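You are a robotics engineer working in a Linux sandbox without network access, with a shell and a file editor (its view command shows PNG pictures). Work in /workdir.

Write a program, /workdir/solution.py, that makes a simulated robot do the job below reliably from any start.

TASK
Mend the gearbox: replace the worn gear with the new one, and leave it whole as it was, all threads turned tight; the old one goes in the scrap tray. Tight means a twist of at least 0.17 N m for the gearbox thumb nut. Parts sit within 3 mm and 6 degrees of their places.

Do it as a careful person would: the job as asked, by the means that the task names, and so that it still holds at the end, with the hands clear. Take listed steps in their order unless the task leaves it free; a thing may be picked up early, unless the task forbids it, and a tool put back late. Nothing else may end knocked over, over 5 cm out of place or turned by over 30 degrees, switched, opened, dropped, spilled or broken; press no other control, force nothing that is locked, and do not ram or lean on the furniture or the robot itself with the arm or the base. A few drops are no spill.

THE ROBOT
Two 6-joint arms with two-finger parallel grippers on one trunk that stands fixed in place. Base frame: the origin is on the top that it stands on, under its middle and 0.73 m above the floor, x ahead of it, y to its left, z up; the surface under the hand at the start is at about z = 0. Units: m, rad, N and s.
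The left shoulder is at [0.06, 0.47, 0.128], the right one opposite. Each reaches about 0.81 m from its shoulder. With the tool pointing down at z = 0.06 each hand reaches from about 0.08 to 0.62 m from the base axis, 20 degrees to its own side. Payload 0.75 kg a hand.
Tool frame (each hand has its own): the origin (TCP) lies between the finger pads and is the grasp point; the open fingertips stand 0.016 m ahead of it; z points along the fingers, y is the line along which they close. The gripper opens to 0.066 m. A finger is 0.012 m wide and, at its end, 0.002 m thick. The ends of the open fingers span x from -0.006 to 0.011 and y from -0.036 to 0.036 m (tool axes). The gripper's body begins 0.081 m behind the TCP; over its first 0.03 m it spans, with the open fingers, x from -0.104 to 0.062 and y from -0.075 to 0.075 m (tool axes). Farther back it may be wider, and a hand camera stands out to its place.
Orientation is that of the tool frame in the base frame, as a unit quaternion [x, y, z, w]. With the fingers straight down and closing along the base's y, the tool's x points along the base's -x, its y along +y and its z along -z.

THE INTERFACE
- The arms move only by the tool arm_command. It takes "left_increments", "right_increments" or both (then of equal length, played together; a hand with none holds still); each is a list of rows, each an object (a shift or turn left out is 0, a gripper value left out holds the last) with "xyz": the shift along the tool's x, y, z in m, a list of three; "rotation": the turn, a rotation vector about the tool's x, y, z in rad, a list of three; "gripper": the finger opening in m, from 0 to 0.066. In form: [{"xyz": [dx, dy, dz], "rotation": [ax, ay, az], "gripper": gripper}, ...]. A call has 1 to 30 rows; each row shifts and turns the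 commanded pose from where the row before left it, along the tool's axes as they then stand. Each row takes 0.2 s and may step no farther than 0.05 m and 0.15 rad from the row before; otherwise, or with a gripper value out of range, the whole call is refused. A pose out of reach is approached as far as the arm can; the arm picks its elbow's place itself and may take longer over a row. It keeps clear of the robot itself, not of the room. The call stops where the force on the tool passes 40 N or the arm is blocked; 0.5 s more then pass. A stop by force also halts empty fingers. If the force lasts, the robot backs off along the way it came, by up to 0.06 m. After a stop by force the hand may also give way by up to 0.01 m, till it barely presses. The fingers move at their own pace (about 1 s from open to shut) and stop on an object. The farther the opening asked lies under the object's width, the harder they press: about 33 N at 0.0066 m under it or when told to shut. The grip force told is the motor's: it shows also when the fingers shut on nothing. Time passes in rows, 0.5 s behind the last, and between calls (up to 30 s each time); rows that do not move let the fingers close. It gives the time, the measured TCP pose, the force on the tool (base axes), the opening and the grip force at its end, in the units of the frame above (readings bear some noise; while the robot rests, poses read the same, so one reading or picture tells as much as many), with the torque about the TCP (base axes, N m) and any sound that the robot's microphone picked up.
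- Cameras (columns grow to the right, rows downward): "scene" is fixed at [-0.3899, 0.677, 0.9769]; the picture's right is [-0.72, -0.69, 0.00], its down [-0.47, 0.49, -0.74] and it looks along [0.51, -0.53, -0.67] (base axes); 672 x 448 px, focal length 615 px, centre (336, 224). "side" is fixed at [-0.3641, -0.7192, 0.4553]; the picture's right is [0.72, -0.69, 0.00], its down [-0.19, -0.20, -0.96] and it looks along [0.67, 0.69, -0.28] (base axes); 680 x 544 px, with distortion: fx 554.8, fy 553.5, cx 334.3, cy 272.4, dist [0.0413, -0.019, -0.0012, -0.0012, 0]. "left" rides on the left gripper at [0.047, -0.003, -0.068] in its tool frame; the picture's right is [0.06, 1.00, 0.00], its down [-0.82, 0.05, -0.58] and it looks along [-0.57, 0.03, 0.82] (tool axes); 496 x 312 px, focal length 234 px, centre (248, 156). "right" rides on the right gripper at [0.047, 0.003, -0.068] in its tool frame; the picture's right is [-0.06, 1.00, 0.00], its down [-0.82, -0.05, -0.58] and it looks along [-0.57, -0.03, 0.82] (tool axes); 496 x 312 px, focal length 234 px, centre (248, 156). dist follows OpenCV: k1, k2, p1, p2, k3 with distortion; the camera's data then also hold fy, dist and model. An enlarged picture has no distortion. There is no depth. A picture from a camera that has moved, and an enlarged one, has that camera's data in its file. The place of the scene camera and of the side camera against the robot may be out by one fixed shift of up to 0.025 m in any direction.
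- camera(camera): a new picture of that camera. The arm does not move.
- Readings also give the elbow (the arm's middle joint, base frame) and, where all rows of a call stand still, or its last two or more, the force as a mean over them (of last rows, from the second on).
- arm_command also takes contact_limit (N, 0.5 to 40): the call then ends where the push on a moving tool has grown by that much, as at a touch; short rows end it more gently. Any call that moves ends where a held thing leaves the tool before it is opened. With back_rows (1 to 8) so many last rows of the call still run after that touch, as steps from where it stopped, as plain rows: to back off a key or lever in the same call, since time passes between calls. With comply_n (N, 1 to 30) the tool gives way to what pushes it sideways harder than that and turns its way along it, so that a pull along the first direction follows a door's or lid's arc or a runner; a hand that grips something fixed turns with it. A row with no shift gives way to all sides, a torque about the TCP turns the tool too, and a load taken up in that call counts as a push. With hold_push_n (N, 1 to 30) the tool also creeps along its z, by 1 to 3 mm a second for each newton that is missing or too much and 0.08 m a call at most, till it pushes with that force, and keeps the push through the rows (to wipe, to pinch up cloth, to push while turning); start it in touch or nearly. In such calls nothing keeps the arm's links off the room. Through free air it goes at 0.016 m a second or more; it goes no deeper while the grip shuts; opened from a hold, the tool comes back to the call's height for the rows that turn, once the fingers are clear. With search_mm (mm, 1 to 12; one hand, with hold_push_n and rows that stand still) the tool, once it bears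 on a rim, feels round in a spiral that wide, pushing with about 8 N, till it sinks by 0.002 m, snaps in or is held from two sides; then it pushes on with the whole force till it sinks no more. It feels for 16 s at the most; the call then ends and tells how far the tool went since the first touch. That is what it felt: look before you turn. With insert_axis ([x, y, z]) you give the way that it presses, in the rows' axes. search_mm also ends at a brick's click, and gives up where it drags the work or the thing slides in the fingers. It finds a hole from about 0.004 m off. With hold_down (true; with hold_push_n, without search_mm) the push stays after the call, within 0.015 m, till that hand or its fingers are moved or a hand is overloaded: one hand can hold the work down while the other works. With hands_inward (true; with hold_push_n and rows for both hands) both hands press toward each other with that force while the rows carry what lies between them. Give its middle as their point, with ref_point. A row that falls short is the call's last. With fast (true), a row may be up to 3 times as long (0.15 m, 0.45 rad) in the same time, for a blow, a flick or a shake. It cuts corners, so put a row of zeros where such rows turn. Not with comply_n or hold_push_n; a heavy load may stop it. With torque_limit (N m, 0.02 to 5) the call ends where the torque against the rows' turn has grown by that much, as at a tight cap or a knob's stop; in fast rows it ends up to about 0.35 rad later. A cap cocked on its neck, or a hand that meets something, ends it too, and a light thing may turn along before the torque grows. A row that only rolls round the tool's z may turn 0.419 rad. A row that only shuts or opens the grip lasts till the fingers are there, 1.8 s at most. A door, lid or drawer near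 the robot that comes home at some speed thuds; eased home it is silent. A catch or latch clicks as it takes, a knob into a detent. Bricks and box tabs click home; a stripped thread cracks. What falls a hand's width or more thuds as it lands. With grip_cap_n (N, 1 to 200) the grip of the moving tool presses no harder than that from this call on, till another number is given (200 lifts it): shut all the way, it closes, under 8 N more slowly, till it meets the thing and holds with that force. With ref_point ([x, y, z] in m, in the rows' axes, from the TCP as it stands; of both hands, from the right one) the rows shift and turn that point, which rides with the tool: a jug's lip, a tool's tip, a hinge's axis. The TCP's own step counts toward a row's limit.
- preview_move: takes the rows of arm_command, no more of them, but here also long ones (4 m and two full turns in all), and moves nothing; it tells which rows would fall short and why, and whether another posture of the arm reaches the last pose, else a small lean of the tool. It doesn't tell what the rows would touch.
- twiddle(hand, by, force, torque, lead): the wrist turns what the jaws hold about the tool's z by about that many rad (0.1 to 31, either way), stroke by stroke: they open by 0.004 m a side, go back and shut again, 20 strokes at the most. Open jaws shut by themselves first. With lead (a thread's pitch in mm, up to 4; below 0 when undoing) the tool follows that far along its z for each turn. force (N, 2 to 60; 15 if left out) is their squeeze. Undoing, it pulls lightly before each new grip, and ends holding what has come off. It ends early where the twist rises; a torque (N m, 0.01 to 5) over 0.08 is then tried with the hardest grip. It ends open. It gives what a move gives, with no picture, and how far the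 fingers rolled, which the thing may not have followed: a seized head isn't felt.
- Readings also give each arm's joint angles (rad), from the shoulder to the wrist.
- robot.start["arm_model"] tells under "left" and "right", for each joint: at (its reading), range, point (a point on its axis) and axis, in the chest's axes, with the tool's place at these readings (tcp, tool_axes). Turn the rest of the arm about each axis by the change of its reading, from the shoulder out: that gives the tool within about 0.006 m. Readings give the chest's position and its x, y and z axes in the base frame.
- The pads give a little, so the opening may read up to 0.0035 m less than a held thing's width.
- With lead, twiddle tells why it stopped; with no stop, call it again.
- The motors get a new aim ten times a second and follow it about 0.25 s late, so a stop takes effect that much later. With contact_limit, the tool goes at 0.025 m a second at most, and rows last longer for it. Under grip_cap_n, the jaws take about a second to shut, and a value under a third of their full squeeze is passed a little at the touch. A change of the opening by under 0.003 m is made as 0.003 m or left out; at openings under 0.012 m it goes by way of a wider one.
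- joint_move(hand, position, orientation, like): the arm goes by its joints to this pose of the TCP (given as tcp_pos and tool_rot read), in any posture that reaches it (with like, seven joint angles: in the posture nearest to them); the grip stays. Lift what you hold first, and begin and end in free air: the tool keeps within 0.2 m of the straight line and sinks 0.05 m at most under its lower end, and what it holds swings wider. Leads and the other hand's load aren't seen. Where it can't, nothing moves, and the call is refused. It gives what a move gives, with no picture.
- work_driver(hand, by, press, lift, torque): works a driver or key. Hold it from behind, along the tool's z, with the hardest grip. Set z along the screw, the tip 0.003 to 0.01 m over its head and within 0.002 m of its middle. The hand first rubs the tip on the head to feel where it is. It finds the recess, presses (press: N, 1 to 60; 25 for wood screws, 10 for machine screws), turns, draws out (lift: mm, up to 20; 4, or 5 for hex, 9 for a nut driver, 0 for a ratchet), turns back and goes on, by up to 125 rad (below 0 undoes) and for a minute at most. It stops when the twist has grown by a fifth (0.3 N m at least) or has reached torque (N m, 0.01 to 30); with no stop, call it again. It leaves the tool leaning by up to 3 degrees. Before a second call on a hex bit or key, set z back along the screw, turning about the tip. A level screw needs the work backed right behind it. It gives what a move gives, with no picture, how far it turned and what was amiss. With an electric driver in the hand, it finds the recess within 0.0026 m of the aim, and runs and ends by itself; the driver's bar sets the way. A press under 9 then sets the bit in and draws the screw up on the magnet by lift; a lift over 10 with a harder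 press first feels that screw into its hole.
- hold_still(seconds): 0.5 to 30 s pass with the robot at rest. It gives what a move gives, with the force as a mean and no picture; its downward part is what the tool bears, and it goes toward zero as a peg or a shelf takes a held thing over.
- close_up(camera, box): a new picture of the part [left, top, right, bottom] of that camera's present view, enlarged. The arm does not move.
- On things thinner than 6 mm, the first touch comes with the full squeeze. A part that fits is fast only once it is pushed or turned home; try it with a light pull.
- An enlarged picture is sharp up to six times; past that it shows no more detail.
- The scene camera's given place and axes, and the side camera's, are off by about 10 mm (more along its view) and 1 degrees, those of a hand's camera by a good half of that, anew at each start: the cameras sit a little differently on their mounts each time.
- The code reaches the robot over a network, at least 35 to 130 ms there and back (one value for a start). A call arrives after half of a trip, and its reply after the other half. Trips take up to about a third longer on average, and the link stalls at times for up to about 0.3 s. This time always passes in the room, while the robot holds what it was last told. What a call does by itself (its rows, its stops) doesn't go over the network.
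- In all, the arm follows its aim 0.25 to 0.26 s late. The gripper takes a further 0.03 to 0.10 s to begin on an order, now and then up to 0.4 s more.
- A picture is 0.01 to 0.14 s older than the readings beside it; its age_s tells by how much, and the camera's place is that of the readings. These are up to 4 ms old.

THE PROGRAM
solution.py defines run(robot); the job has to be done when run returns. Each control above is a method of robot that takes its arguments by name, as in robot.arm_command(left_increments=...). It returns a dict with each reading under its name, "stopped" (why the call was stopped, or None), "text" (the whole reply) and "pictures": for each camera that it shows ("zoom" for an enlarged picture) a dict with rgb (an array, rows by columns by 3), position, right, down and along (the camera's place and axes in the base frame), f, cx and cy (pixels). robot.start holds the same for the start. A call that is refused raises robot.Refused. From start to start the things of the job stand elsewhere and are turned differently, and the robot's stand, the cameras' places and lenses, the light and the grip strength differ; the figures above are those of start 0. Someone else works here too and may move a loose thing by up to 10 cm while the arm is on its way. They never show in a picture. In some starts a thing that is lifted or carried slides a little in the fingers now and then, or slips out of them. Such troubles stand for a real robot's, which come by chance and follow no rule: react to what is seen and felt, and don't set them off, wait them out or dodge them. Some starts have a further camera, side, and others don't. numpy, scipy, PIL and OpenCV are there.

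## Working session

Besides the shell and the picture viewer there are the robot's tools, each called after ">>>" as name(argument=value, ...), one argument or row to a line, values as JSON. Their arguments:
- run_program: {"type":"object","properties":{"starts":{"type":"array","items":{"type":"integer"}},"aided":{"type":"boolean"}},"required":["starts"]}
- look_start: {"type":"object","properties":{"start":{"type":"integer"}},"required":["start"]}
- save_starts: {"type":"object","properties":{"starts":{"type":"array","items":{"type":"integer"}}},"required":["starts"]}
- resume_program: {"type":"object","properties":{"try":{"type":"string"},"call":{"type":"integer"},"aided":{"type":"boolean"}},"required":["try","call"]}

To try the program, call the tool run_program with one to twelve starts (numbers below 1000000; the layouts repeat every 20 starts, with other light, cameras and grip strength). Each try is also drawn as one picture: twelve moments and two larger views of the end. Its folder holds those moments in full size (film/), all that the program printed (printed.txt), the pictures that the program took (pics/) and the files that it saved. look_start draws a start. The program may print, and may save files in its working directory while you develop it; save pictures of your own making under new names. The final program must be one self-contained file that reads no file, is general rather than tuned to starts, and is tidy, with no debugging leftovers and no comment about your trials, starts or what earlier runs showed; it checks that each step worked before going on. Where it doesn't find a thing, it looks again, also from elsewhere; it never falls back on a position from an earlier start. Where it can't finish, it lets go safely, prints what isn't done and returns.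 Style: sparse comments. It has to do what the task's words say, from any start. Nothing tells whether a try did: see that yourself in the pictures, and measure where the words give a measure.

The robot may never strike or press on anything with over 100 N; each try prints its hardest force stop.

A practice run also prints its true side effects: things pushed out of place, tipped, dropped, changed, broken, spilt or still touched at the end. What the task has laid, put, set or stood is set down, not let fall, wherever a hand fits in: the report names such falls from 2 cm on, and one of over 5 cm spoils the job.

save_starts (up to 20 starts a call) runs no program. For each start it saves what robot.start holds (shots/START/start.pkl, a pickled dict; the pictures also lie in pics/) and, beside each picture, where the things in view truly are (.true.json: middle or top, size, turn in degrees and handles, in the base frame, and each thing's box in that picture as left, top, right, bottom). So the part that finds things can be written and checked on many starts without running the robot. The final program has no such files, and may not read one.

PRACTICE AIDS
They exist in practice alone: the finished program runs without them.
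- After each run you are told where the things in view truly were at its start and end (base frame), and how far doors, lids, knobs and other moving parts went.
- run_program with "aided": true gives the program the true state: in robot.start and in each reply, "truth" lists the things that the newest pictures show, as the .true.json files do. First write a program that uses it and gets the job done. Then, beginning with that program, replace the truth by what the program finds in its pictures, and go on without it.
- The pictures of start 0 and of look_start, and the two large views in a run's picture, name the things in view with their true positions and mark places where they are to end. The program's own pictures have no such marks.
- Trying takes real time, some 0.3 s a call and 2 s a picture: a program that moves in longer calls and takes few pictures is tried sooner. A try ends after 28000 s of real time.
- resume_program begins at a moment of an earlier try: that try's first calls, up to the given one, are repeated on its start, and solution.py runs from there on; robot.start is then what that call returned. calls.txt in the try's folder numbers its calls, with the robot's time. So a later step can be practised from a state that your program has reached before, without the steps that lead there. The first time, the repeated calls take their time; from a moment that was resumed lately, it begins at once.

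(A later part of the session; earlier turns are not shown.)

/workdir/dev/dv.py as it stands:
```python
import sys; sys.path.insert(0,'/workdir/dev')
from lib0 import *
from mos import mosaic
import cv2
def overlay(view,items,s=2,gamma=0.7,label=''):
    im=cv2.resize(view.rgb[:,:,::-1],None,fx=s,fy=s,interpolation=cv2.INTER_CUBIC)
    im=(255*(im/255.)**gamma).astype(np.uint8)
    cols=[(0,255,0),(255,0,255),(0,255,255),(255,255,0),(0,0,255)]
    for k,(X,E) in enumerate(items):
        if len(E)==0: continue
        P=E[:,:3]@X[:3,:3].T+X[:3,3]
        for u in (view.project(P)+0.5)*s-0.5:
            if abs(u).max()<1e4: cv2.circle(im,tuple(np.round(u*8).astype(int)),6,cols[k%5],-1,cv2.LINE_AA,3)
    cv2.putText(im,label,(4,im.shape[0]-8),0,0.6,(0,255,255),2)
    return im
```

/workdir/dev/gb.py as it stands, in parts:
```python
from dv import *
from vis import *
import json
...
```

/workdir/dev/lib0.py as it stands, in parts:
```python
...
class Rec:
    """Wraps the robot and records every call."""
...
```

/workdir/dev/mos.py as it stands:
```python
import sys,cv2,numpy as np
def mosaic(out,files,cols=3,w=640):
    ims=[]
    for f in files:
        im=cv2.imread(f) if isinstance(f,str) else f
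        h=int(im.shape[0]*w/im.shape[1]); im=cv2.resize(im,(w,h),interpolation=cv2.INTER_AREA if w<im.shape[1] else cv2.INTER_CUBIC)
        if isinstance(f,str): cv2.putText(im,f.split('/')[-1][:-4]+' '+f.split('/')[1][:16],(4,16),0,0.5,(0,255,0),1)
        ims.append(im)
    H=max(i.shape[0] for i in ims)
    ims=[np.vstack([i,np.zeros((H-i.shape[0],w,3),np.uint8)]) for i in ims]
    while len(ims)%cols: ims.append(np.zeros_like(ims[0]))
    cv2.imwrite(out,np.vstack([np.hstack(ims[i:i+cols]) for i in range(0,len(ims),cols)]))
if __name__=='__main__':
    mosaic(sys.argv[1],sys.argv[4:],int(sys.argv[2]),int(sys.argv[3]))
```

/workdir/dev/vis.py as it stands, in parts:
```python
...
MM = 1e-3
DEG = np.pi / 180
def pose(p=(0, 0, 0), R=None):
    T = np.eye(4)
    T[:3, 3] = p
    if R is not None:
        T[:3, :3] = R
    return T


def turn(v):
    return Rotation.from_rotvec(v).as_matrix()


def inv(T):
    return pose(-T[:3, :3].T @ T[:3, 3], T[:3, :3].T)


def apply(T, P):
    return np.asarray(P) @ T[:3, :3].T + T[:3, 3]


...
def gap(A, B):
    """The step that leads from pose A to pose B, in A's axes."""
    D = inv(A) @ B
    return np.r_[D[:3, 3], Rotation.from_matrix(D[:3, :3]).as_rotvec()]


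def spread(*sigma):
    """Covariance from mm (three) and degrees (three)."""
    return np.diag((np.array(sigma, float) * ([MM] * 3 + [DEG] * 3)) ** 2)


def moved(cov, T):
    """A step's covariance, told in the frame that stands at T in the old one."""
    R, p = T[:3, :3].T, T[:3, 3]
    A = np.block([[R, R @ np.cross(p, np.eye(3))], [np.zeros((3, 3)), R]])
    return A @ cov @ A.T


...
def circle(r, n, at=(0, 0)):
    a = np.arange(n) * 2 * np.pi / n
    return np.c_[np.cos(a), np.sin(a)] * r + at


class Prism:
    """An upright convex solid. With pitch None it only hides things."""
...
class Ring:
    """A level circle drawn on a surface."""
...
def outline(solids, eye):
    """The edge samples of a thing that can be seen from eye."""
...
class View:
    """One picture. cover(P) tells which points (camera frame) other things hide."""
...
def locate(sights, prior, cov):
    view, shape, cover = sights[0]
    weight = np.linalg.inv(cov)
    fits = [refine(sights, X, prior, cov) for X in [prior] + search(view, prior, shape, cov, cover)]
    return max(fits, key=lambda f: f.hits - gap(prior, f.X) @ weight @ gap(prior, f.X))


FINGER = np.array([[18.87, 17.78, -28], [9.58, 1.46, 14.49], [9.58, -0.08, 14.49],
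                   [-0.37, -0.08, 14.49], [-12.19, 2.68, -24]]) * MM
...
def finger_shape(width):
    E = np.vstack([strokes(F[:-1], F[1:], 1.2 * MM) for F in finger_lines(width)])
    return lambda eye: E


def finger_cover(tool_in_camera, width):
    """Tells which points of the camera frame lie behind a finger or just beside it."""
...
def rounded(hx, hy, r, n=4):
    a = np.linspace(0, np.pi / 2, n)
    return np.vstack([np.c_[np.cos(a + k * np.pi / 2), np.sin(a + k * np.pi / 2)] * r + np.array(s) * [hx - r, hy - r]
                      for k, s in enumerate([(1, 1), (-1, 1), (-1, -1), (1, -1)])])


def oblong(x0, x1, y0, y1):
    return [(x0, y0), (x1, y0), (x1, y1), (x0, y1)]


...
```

View /workdir/view/a.png

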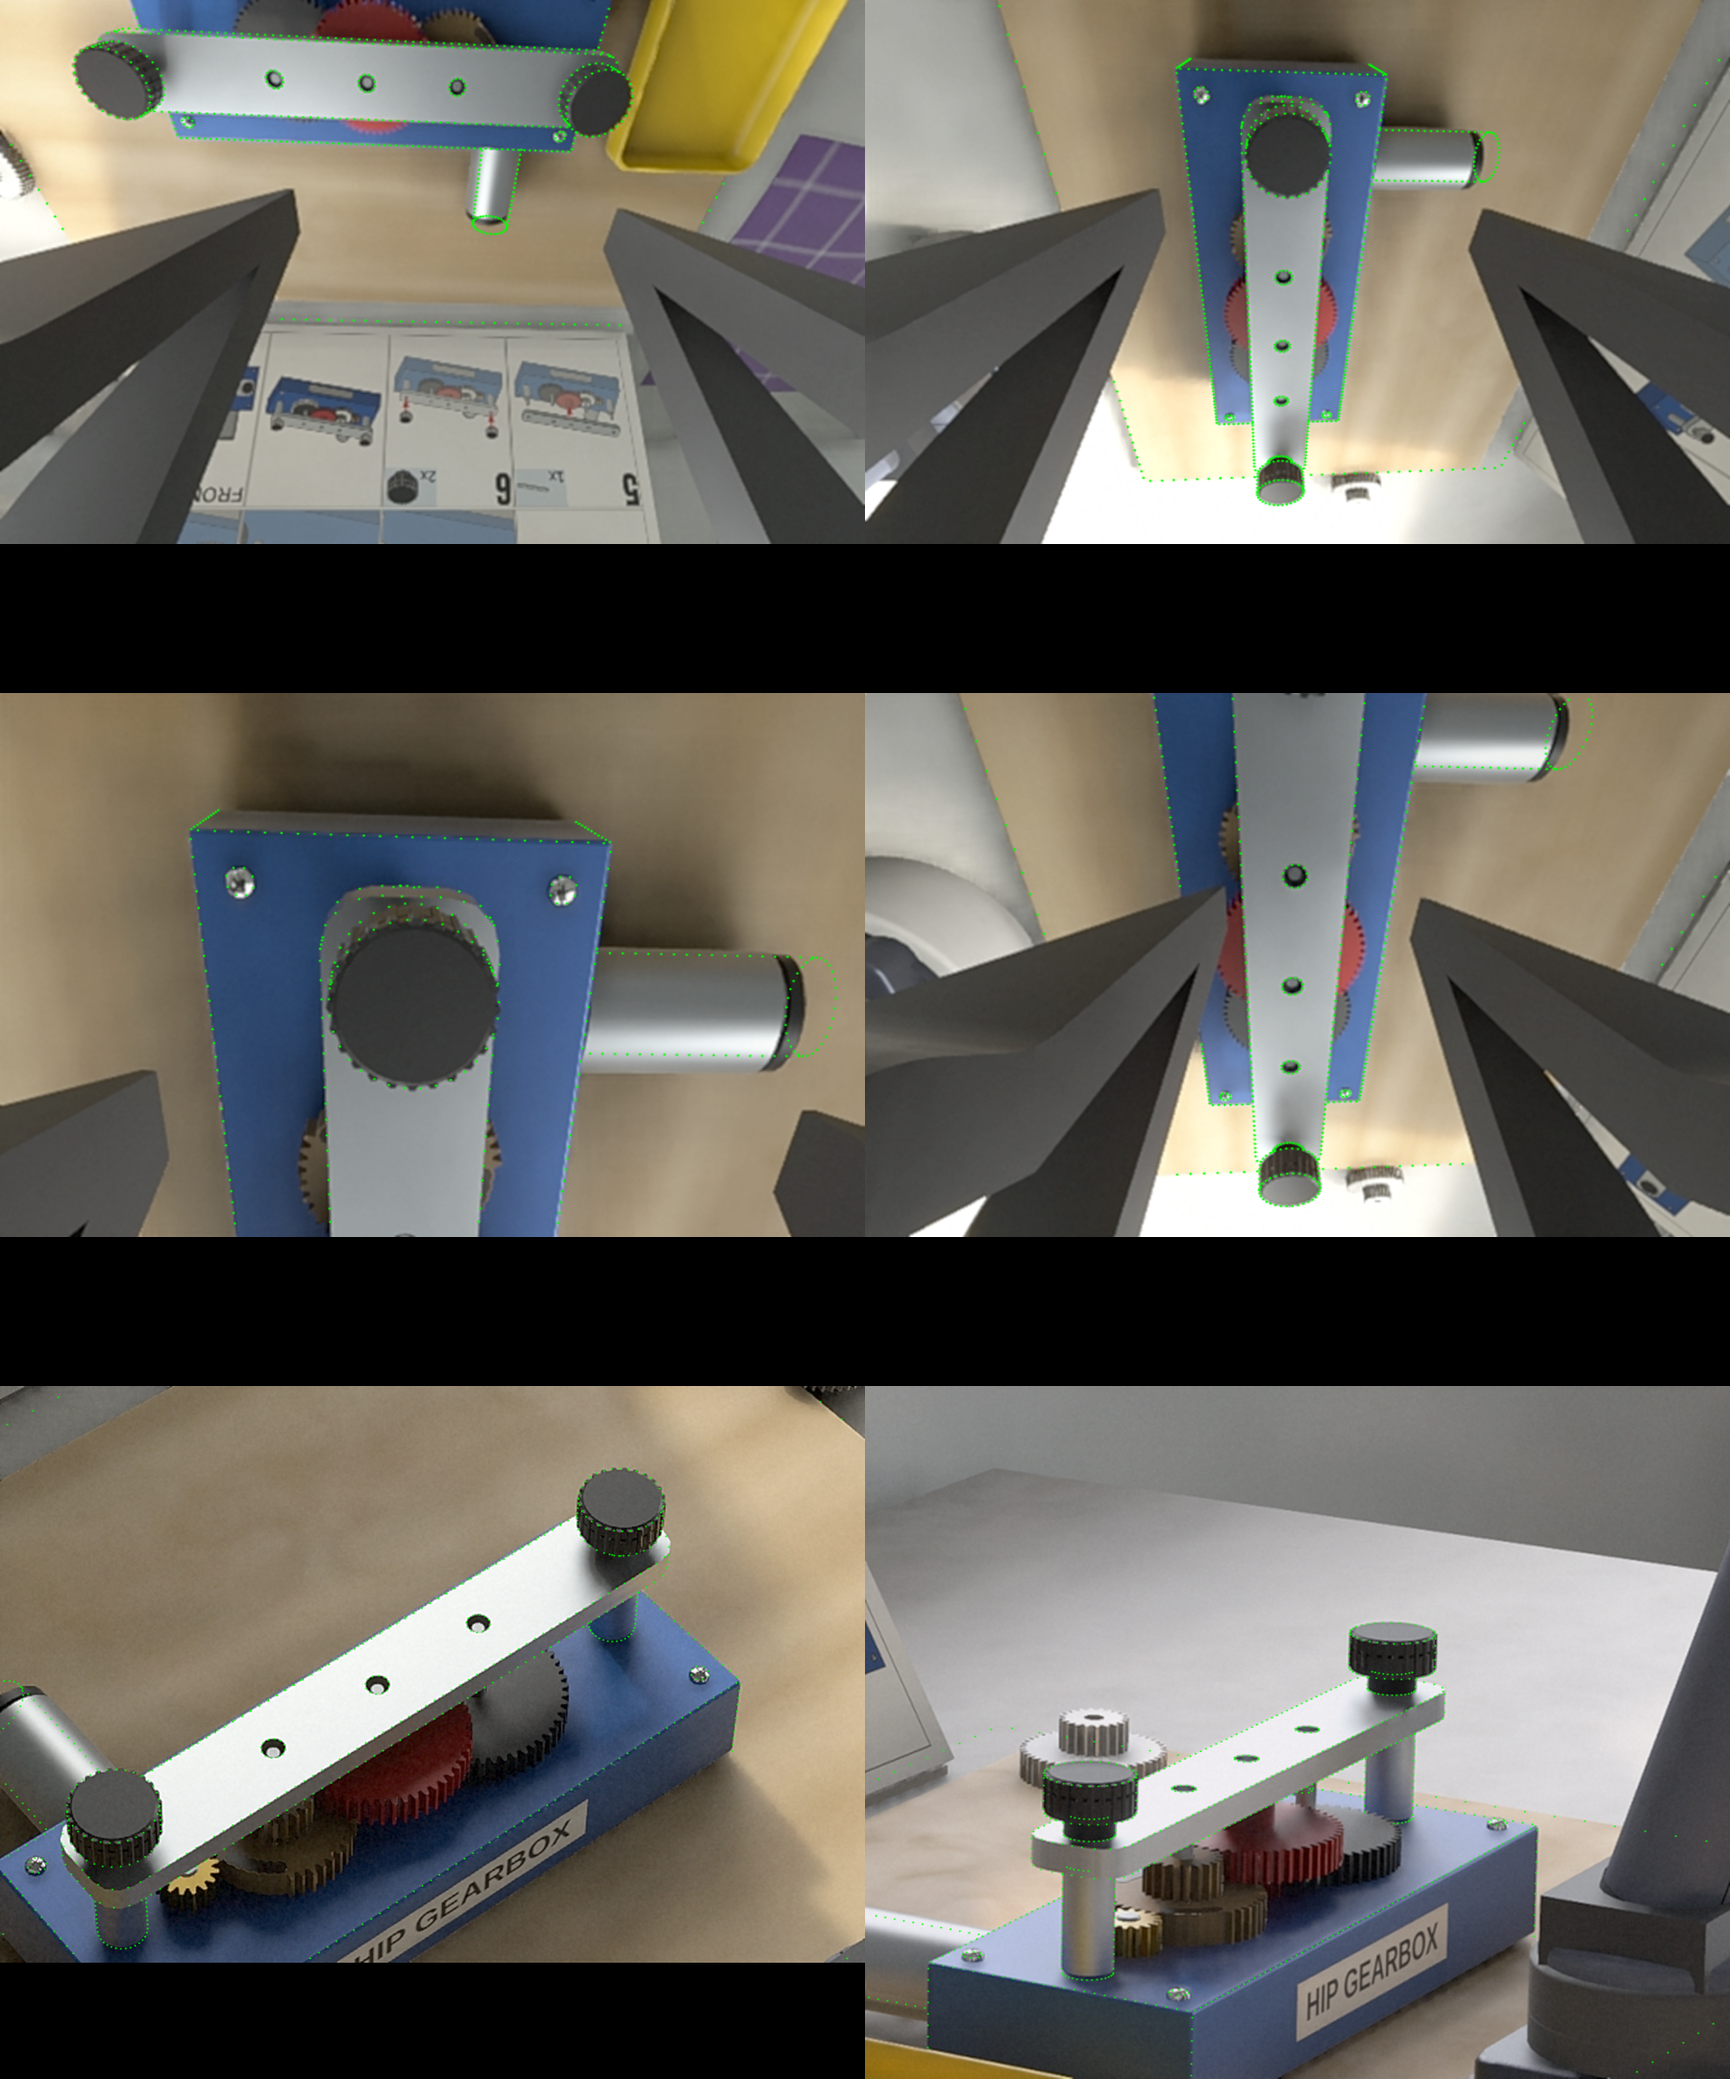

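```bash
cd /workdir
cat > dev/arm.py <<'E'
from vis import *
#<
JOINTS = [0, 1, 3, 4, 5, 6]
PLAY = np.array([3, 16, 7, 5, 7, 5]) * 1e-3


def downward(yaw):
    """Fingers down; the hand camera looks toward the heading yaw."""
    return turn([0, 0, yaw]) @ np.diag([-1.0, 1, -1])


def miss(A, B):
    """Shift and turn from pose A to pose B, in the outer axes."""
    return np.r_[B[:3, 3] - A[:3, 3], Rotation.from_matrix(B[:3, :3] @ A[:3, :3].T).as_rotvec()]


def shifted(T, x):
    return pose(T[:3, 3] + x[:3], turn(x[3:]) @ T[:3, :3] if len(x) > 3 else T[:3, :3])


class Chain:
    def __init__(self, model, chest):
        self.zero = np.array(model["at"])[JOINTS]
        self.range = np.array(model["range"])[JOINTS]
        self.points = apply(chest, np.array(model["point"])[JOINTS])
        axes = np.array(model["axis"])[JOINTS] @ chest[:3, :3].T
        self.axes = axes / np.linalg.norm(axes, axis=1)[:, None]
        self.tool = chest @ pose(model["tcp"], Rotation.from_matrix(np.array(model["tool_axes"]).T).as_matrix())

    def forward(self, q):
        T, points, axes = np.eye(4), [], []
        for point, axis, R in zip(self.points, self.axes, turn(self.axes * (q - self.zero)[:, None])):
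            points.append(apply(T, point))
            axes.append(T[:3, :3] @ axis)
            T = T @ pose(point - R @ point, R)
        T = T @ self.tool
        return T, np.vstack([np.cross(axes, T[:3, 3] - np.array(points)).T, np.array(axes).T])

    def solve(self, goal, q):
        for _ in range(40):
            T, J = self.forward(q)
            e = miss(T, goal)
            if np.abs(e).max() < 1e-6:
                break
            dq = np.linalg.solve(J.T @ J + 1e-5 * np.eye(6), J.T @ e)
            q = np.clip(q + dq / max(1, np.abs(dq).max() / 0.3), self.range[:, 0] + 0.03, self.range[:, 1] - 0.03)
        return q


class Drift:
    """Learns how far the hand truly is from its reading (a Gaussian process over postures)."""

    def __init__(self, chain):
        self.chain, self.seen = chain, []

    def key(self, q, clock):
        T, J = self.chain.forward(q)
        return np.r_[T[:3, 3] / 0.15, q[5] / 2.5, T[:2, 2] / 0.5], J, clock

    @staticmethod
    def kernel(a, b):
        d = np.linalg.norm(a[0] - b[0])
        return (a[1] @ b[1].T * 0.012 ** 2 + spread(8, 8, 5, 2, 2, 2) + np.exp(-d * d / 2) * spread(2, 2, 2, .8, .8, .8)
                + np.exp(-4 * d - abs(a[2] - b[2]) / 60) * spread(.6, .6, .6, .25, .25, .25))

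    def learn(self, q, clock, error, cov):
        self.seen = self.seen[-39:] + [(self.key(q, clock), error, cov + spread(.1, .1, .1, .05, .05, .05))]
        K = np.block([[self.kernel(a[0], b[0]) + (a[2] if a is b else 0) for b in self.seen] for a in self.seen])
        self.inverse = np.linalg.inv(K)

    def expect(self, q, clock):
        key = self.key(q, clock)
        if not self.seen:
            return np.zeros(6), self.kernel(key, key)
        k = np.hstack([self.kernel(key, s[0]) for s in self.seen])
        gain = k @ self.inverse
        return gain @ np.concatenate([s[1] for s in self.seen]), self.kernel(key, key) - gain @ k.T


class Arm:
    """One arm. Poses given to it and told by it are true ones, in the base frame."""

    def __init__(self, robot, side):
        self.robot, self.side = robot, side
        start = robot.start
        self.chain = Chain(start["arm_model"][side], pose(start["chest position"], np.array(start["chest axes"]).T))
        self.shoulder = self.chain.points[1]
        self.drift = Drift(self.chain)
        self.play, self.slack = PLAY.copy(), np.zeros(6)
        self.take(start)
        self.aim = self.q.copy()
        self.told_mount = self.mount = inv(View(start["pictures"][side]).told) @ self.reading
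        self.mount_known = False

    def take(self, reply):
        s = self.side
        self.reply, self.clock = reply, reply["clock"]
        self.width, self.force = reply[s + "_width"], np.array(reply[s + "_contact_force"])
        self.reading = pose(reply[s + "_tcp_pos"], Rotation.from_quat(reply[s + "_tool_rot"]).as_matrix())
        self.q = self.chain.solve(self.reading, np.array(reply[s + "_joint angles"])[JOINTS])

    def here(self):
        return shifted(self.reading, self.drift.expect(self.q, self.clock)[0])

    def joints_for(self, goal, q=None):
        q = self.q if q is None else q
        for _ in range(2):
            q = self.chain.solve(shifted(goal, -self.drift.expect(q, self.clock)[0]), q)
        return q

    def send(self, aims, width=None, **options):
        """Plays joint aims as rows of tool steps."""
        rows, last = [], self.chain.forward(self.aim)[0]
        for q in aims:
            T = self.chain.forward(q)[0]
            x = gap(last, T)
            n = int(max(np.linalg.norm(x[:3]) / 0.049, np.linalg.norm(x[3:]) / 0.149)) + 1
            for k in range(n):
                xyz = turn(-x[3:] * k / n) @ x[:3] / n
                rows.append({"xyz": np.round(xyz, 6).tolist(), "rotation": np.round(x[3:] / n, 6).tolist()})
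            last = T
        if width is not None:
            rows[0]["gripper"] = float(width)
        self.aim = np.array(aims[-1])
        for i in range(0, len(rows), 30):
            self.take(self.robot.arm_command(**{self.side + "_increments": rows[i:i + 30]}, **options))
            if self.reply["stopped"]:
                self.aim = self.q.copy()
                self.slack = np.zeros(6)
                return False
        return True

    def follow(self, path, width=None, free=True, wait=0, **options):
        """Leads the joints along a path, taking up each one's friction play ahead of it."""
        before, offset = self.q, self.aim - self.q - self.slack
        slack, aims, last = self.slack.copy(), [], self.q
        way, run = np.zeros(6), np.zeros(6)
        for q in path:
            going = np.abs(q - last) > 5e-4
            run = np.where(going & (np.sign(q - last) != way), 0, run) + going * np.abs(q - last)
            way = np.where(going, np.sign(q - last), way)
            slack = np.where(going, way * np.maximum(self.play, way * slack * (not free)), slack)
            last = np.where(going, q, last)
            aims.append(last + offset + slack)
        if not self.send(aims + aims[-1:] * wait, width, **options):
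            return False
        short = last - self.q
        self.slack = slack + short
        if free:
            turned = (way * (self.q - before) > 1e-3) | (run > 0.03)
            near = np.abs(self.q - before) < 0.03
            learnt = np.clip(self.play + 0.4 * way * short, 0.3 * PLAY, 2.5 * PLAY)
            self.play = np.where((way != 0) & near, learnt, self.play)
            self.slack = np.where(turned, way * self.play, np.clip(self.slack, -self.play, self.play))
            self.aim = self.q + self.slack
        return True

    def line(self, goal, pace=0.03, start=None, q=None):
        """Joint path of a straight move that starts and ends softly."""
        A = self.here() if start is None else start
        q = self.q if q is None else q
        x = miss(A, goal)
        a, b = miss(self.chain.forward(q)[0], A), self.drift.expect(self.joints_for(goal, q), self.clock)[0]
        n = int(np.ceil(1.25 * max(np.linalg.norm(x[:3]) / pace, np.linalg.norm(x[3:]) / 0.14, 1e-6)))
        path = []
        for t in np.arange(1, n + 1) / n:
            t = 0.5 * t + 0.5 * t * t * (3 - 2 * t)
            q = self.chain.solve(shifted(shifted(A, t * x), -(a + t * (b - a))), q)
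            path.append(q)
        return path

    def move(self, *goals, pace=0.03, **options):
        path, start = [], None
        for goal in goals:
            path += self.line(goal, pace, start, path[-1] if path else None)
            start = goal
        return self.follow(path, **options)

    def settle(self, goal, point=(0, 0, 0), side=0.4 * MM, height=1.2 * MM, lean=0.5 * DEG, tries=5):
        """Creeps until a point of the tool is at its place, moving as few joints as possible."""
        goal, lever = goal @ pose(point), goal[:3, :3] @ point
        scale = 1 / np.array([side, side, height, lean, lean, lean])
        for _ in range(tries):
            e = miss(self.here() @ pose(point), goal) * scale
            note("    settle", self.side, np.round(e / scale / ([MM] * 3 + [DEG] * 3), 1), "play", np.round(self.play * 1e3, 1))
            if max(np.hypot(e[0], e[1]), abs(e[2]), np.hypot(e[3], e[4]), abs(e[5])) < 1:
                return True
            J = self.chain.forward(self.q)[1]
            J = np.vstack([J[:3] + np.cross(J[3:].T, lever).T, J[3:]]) * scale[:, None]
            options = []
            for code in range(1, 64):
                used = (code >> np.arange(6)) & 1 > 0
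                dq = np.zeros(6)
                dq[used] = np.linalg.lstsq(J[:, used], e, rcond=None)[0]
                risk = 0.7e-3 + 0.06 * np.abs(np.sign(dq) * self.play - self.slack)
                options.append((((J @ dq - e) ** 2).sum() + ((J * risk)[:, used] ** 2).sum(), code, dq))
            dq = min(options)[2]
            if not self.follow([self.q + dq / max(1, np.abs(dq).max() / 0.1)], wait=1):
                break
        return False

    def grip(self, width, rows=1):
        row = [{"gripper": float(width)}] + [{}] * (rows - 1)
        before = self.q
        self.take(self.robot.arm_command(**{self.side + "_increments": row}))
        self.slack -= self.q - before

    def picture(self, box=None):
        if box is None:
            view = View(self.robot.camera(camera=self.side)["pictures"][self.side])
        else:
            view = View(self.robot.close_up(camera=self.side, box=[int(b) for b in box])["pictures"]["zoom"])
        before, self.reading = self.q, view.told @ self.told_mount
        self.q = self.chain.solve(self.reading, self.q)
        self.slack -= self.q - before
        return view
E
sed -i 's/^from vis import \*/from vis import *\nfrom devlog import note/' dev/arm.py
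cat > dev/devlog.py <<'E'
import numpy as np
np.set_printoptions(precision=4,suppress=True,linewidth=200)
FILE='log.txt'
def note(*a):
    open(FILE,'a').write(' '.join(str(x) for x in a)+'\n')
E
cat > dev/shapes0.py <<'E'
from vis import *
def model(nuts=(-1,1),bridge=True):
    S=[Prism(oblong(-.0395,.0395,-.1035,.1035),0.009,.0432,3*MM,foot=False)]
    S+=[Prism(oblong(-.114,.184,-.2245,.2245),0,0.009,10*MM,foot=False)]
    if bridge: S+=[Prism(rounded(.01405,.1,.008),.073,.081,3*MM)]+[Ring(.0033,.081,(0,y),12) for y in (-.036,0,.036)]
    S+=[Ring(.0026,.0448,(a*.031,b*.095),8) for a in (-1,1) for b in (-1,1)]
    for s in (-1,1):
        S+=[Prism(circle(.0069,32,(0,s*.088)),.043,.073)]
        if s in nuts: S+=[Prism(circle(.012,32,(0,s*.088)),.087,.0974),Prism(circle(.0068,32,(0,s*.088)),.081,.087)]
    S+=[Prism(circle(r,16,(0,y)),z0,z1,None) for r,y,z0,z1 in [(.026,0,.053,.062),(.026,-.036,.043,.052),(.022,.036,.043,.052)]]
    S+=[Prism(oblong(-.055,.055,.135,.221),.009,.031,None)]
    return lambda eye: outline(S,eye)
E
cat > solution.py <<'E'
import sys,os,time
sys.path.insert(0,'/workdir/dev')
from lib0 import Rec
from arm import *
from shapes0 import *
def run(robot):
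    robot=Rec(robot)
    T={o['name']:o for o in robot.start['truth']}
    G=pose(T['middle gear']['centre'][:2]+[0])
    L=Arm(robot,'left')
    def at(x,y,z,yaw=-90): return G@pose((x,y,z),downward(yaw*DEG))
    def look(sh,zoom=False):
        t=time.process_time()
        v=L.picture()
        if not L.mount_known:
            L.mount=locate([(v,finger_shape(L.width),None)],L.told_mount,moved(spread(4,4,9,.5,.5,.5),L.told_mount)).X; L.mount_known=True
        e,cov=L.drift.expect(L.q,L.clock); H=L.here(); B=np.kron(np.eye(2),H[:3,:3].T)
        cov=moved(B@cov@B.T*2+spread(.5,.5,.5,.2,.2,.2),inv(H)@G)
        f=locate([(v,sh,finger_cover(L.mount,L.width))],L.mount@inv(H)@G,cov)
        Tt=G@inv(f.X)@L.mount
        L.drift.learn(L.q,L.clock,miss(L.reading,Tt),B.T@moved(f.cov,inv(G)@Tt)@B*4)
        note('look',L.clock,round(f.share,2),'surprise',np.round(miss(H,Tt)/([MM]*3+[DEG]*3),2),'at',np.round((inv(G)@Tt)[:3,3]*1e3,1),'cpu',round(time.process_time()-t,1))
    sh=model()
    L.move(at(0,.088,.19),wait=1); look(sh)
    L.grip(0.044)
    L.move(at(0,.088,.125),wait=1); look(sh)
    L.settle(at(0,.088,.122)); look(sh)
    g=at(0,.088,.103)
    L.move(g,pace=0.008); L.settle(g,height=0.8*MM); look(sh)
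    L.picture([124,40,372,196])
    robot.close_up(camera='scene',box=[220,270,330,345])
    L.grip(0.0); note('grip',L.width,L.reply['left_finger_force']); look(sh)
    r=robot.twiddle(hand='left',by=-6.3,force=30,torque=0.5,lead=-1.0); note(r['text'].split('right_tcp')[0],'...',r['text'].split('chest axes')[1],r['stopped']); note([o for o in r.get('truth',[]) if 'nut' in o['name']])
    L.take(r); look(sh)
    r=robot.twiddle(hand='left',by=-31,force=30,lead=-1.0); note(r['text'].split('right_tcp')[0],'...',r['text'].split('chest axes')[1],r['stopped'])
    L.take(r); look(sh)
    r=robot.close_up(camera='scene',box=[220,270,330,345]); note([o for o in r.get('truth',[]) if 'nut' in o['name']])
E
```

```text
(no output)
```

>>> run_program(
  starts=[4],
  aided=true,
)

```text
start 4: the program ran to its end; ended at 147 s after 22 calls; force stops 0; side effects: none; picture: runs/006_start4/film.png
truly, at the start (base frame, m): output gear middle [0.175, -0.001, 0.048], turned -90.0 degrees; new gear middle [0.248, -0.208, 0.014], turned 92.0 degrees; middle gear middle [0.175, 0.035, 0.058], turned -90.0 degrees; bearing bridge middle [0.175, 0.035, 0.077], turned -90.0 degrees; gearbox thumb nut middle [0.175, 0.123, 0.089], turned -90.0 degrees; gearbox thumb nut middle [0.175, -0.053, 0.089], turned -90.0 degrees; worn gear middle [0.175, 0.071, 0.053], turned -90.0 degrees; scrap top [0.175, 0.213, 0.013], turned -90.0 degrees; dust cloth middle [0.351, 0.424, 0.001], its own corners [[0.218, 0.56, 0.002], [0.214, 0.3, 0.001], [0.477, 0.293, 0.001], [0.48, 0.553, 0.002]], 100% lying open; scrap tray middle [0.175, 0.213, 0.02], turned -90.0 degrees
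truly, at the end (base frame, m): output gear middle [0.175, 0.0, 0.048], turned -90.0 degrees; new gear middle [0.248, -0.207, 0.014], turned 92.0 degrees; middle gear middle [0.175, 0.036, 0.058], turned -90.0 degrees; bearing bridge middle [0.175, 0.036, 0.077], turned -90.0 degrees; gearbox thumb nut middle [0.175, 0.124, 0.093], turned 81.0 degrees; gearbox thumb nut middle [0.175, -0.052, 0.089], turned -90.0 degrees; worn gear middle [0.175, 0.072, 0.053], turned -90.0 degrees; scrap top [0.175, 0.214, 0.013], turned -90.0 degrees; gearbox case middle [0.2, 0.036, 0.049], turned -90.0 degrees; scrap tray middle [0.175, 0.214, 0.02], turned -90.0 degrees; gearbox board middle [0.21, 0.036, 0.005], turned -90.0 degrees; gearbox leaflet middle [0.488, 0.035, 0.133], turned -91.0 degrees; dust cloth middle [0.351, 0.424, 0.001], its own corners [[0.218, 0.56, 0.002], [0.214, 0.3, 0.001], [0.477, 0.293, 0.001], [0.48, 0.553, 0.002]], 100% lying open
```

```bash
cd /workdir; cat runs/006_start4/log.txt; ls runs/006_start4/pics/*.png | xargs -n1 basename | xargs
```

```text
look 3.9 0.73 surprise [ 2.16 -4.91 -1.82  0.71 -3.2  -1.4 ] at [  6.2  83.9 181.7] cpu 1.1
look 7.5 0.66 surprise [-0.78  0.23 -0.47  0.12  0.02 -0.5 ] at [  1.5  89.1 124.7] cpu 0.6
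    settle left [-1.5 -1.1 -2.7  0.   0.1  0.4] play [ 3.  17.4  7.1  1.5  7.   4.2]
    settle left [ 2.1  0.4 -0.4 -0.1 -0.1 -0.1] play [ 1.3 18.3  7.1  1.5  6.3  2.6]
    settle left [ 1.2  0.1  0.5 -0.2 -0.1 -0.1] play [ 2.8 17.6  7.1  1.5  7.1  4.6]
    settle left [-0.2 -0.5  0.9 -0.2 -0.1 -0.1] play [ 2.3 17.6  7.1  1.5  7.2  4.6]
    settle left [-0.5  0.2  1.4 -0.1 -0.1  0.4] play [ 2.3 17.6  7.1  1.9  6.6  1.5]
look 13.1 0.65 surprise [ 0.1  -0.04 -0.18 -0.   -0.01 -0.01] at [  2.1  88.8 122.8] cpu 0.5
    settle left [ 0.2  0.   0.1  0.  -0.2 -0.2] play [ 2.8 15.9  6.9  1.6  6.6  1.5]
look 15.0 0.64 surprise [-0.17 -0.01  0.09 -0.12  0.1  -0.14] at [  1.2  88.8 102.5] cpu 1.1
grip 0.0225 32.8
look 17.4 0.65 surprise [-0.02  0.07  0.08 -0.01 -0.03 -0.  ] at [ -0.2  88.8 101.6] cpu 0.8
clock: 72.2
left_tcp_pos: [0.1717, 0.1236, 0.1091]
left_tool_rot: [0.695, 0.718, -0.026, -0.019]
left_contact_force: [-0.5, -0.3, 0.8]
left_mean force: [0.21, -0.26, 0.53]
left_moment: [0.09, 0.06, 0.0]
left_width: 0.066
left_finger_force: 0.0
left_joint angles: [1.225, 0.096, 0.0, 1.859, 0.066, 1.199, -0.339]
left_elbow: [0.0897, 0.387, 0.4211]
 ... : [[1.0, 0.0, 0.0], [0.0, 1.0, 0.0], [0.0, 0.0, 1.0]]
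fingers rolled: -6.301
strokes: 4 None
[{'name': 'gearbox thumb nut', 'centre': [0.175, 0.124, 0.09], 'size': [0.024, 0.024, 0.017], 'yaw': -88.0, 'tilt': 0, 'foot_top_z': [0.082, 0.099]}, {'name': 'gearbox thumb nut', 'centre': [0.175, -0.052, 0.089], 'size': [0.024, 0.024, 0.017], 'yaw': -90.0, 'tilt': 0, 'foot_top_z': [0.081, 0.098]}]
look 72.2 0.64 surprise [ 0.2  -0.65 -0.44 -0.13  0.03 -0.09] at [ -0.   84.2 105.8] cpu 1.2
clock: 146.0
left_tcp_pos: [0.1717, 0.125, 0.1114]
left_tool_rot: [-0.671, 0.741, 0.018, -0.028]
left_contact_force: [0.7, 0.3, 0.6]
left_mean force: [0.22, -0.13, 0.43]
left_moment: [0.06, 0.04, -0.01]
left_width: 0.0557
left_finger_force: 0.0
left_joint angles: [1.222, 0.089, 0.0, 1.861, 0.068, 1.203, 2.667]
left_elbow: [0.0889, 0.3891, 0.4221]
 ... : [[1.0, 0.0, 0.0], [0.0, 1.0, 0.0], [0.0, 0.0, 1.0]]
fingers rolled: -15.533
strokes: 6 None
look 146.0 0.56 surprise [ 1.33  2.74 -0.4   1.56  0.37 -0.42] at [  0.4  86.6 108.3] cpu 0.4
[{'name': 'gearbox thumb nut', 'centre': [0.175, 0.124, 0.093], 'size': [0.024, 0.024, 0.017], 'yaw': 81.0, 'tilt': 0, 'foot_top_z': [0.084, 0.101]}, {'name': 'gearbox thumb nut', 'centre': [0.175, -0.052, 0.089], 'size': [0.024, 0.024, 0.017], 'yaw': -90.0, 'tilt': 0, 'foot_top_z': [0.081, 0.098]}]
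000_left.png 000_right.png 000_scene.png 000_side.png 002_left.png 006_left.png 013_left.png 015_left.png 016_zoom.png 017_zoom.png 020_left.png 023_left.png 026_left.png 027_zoom.png
```

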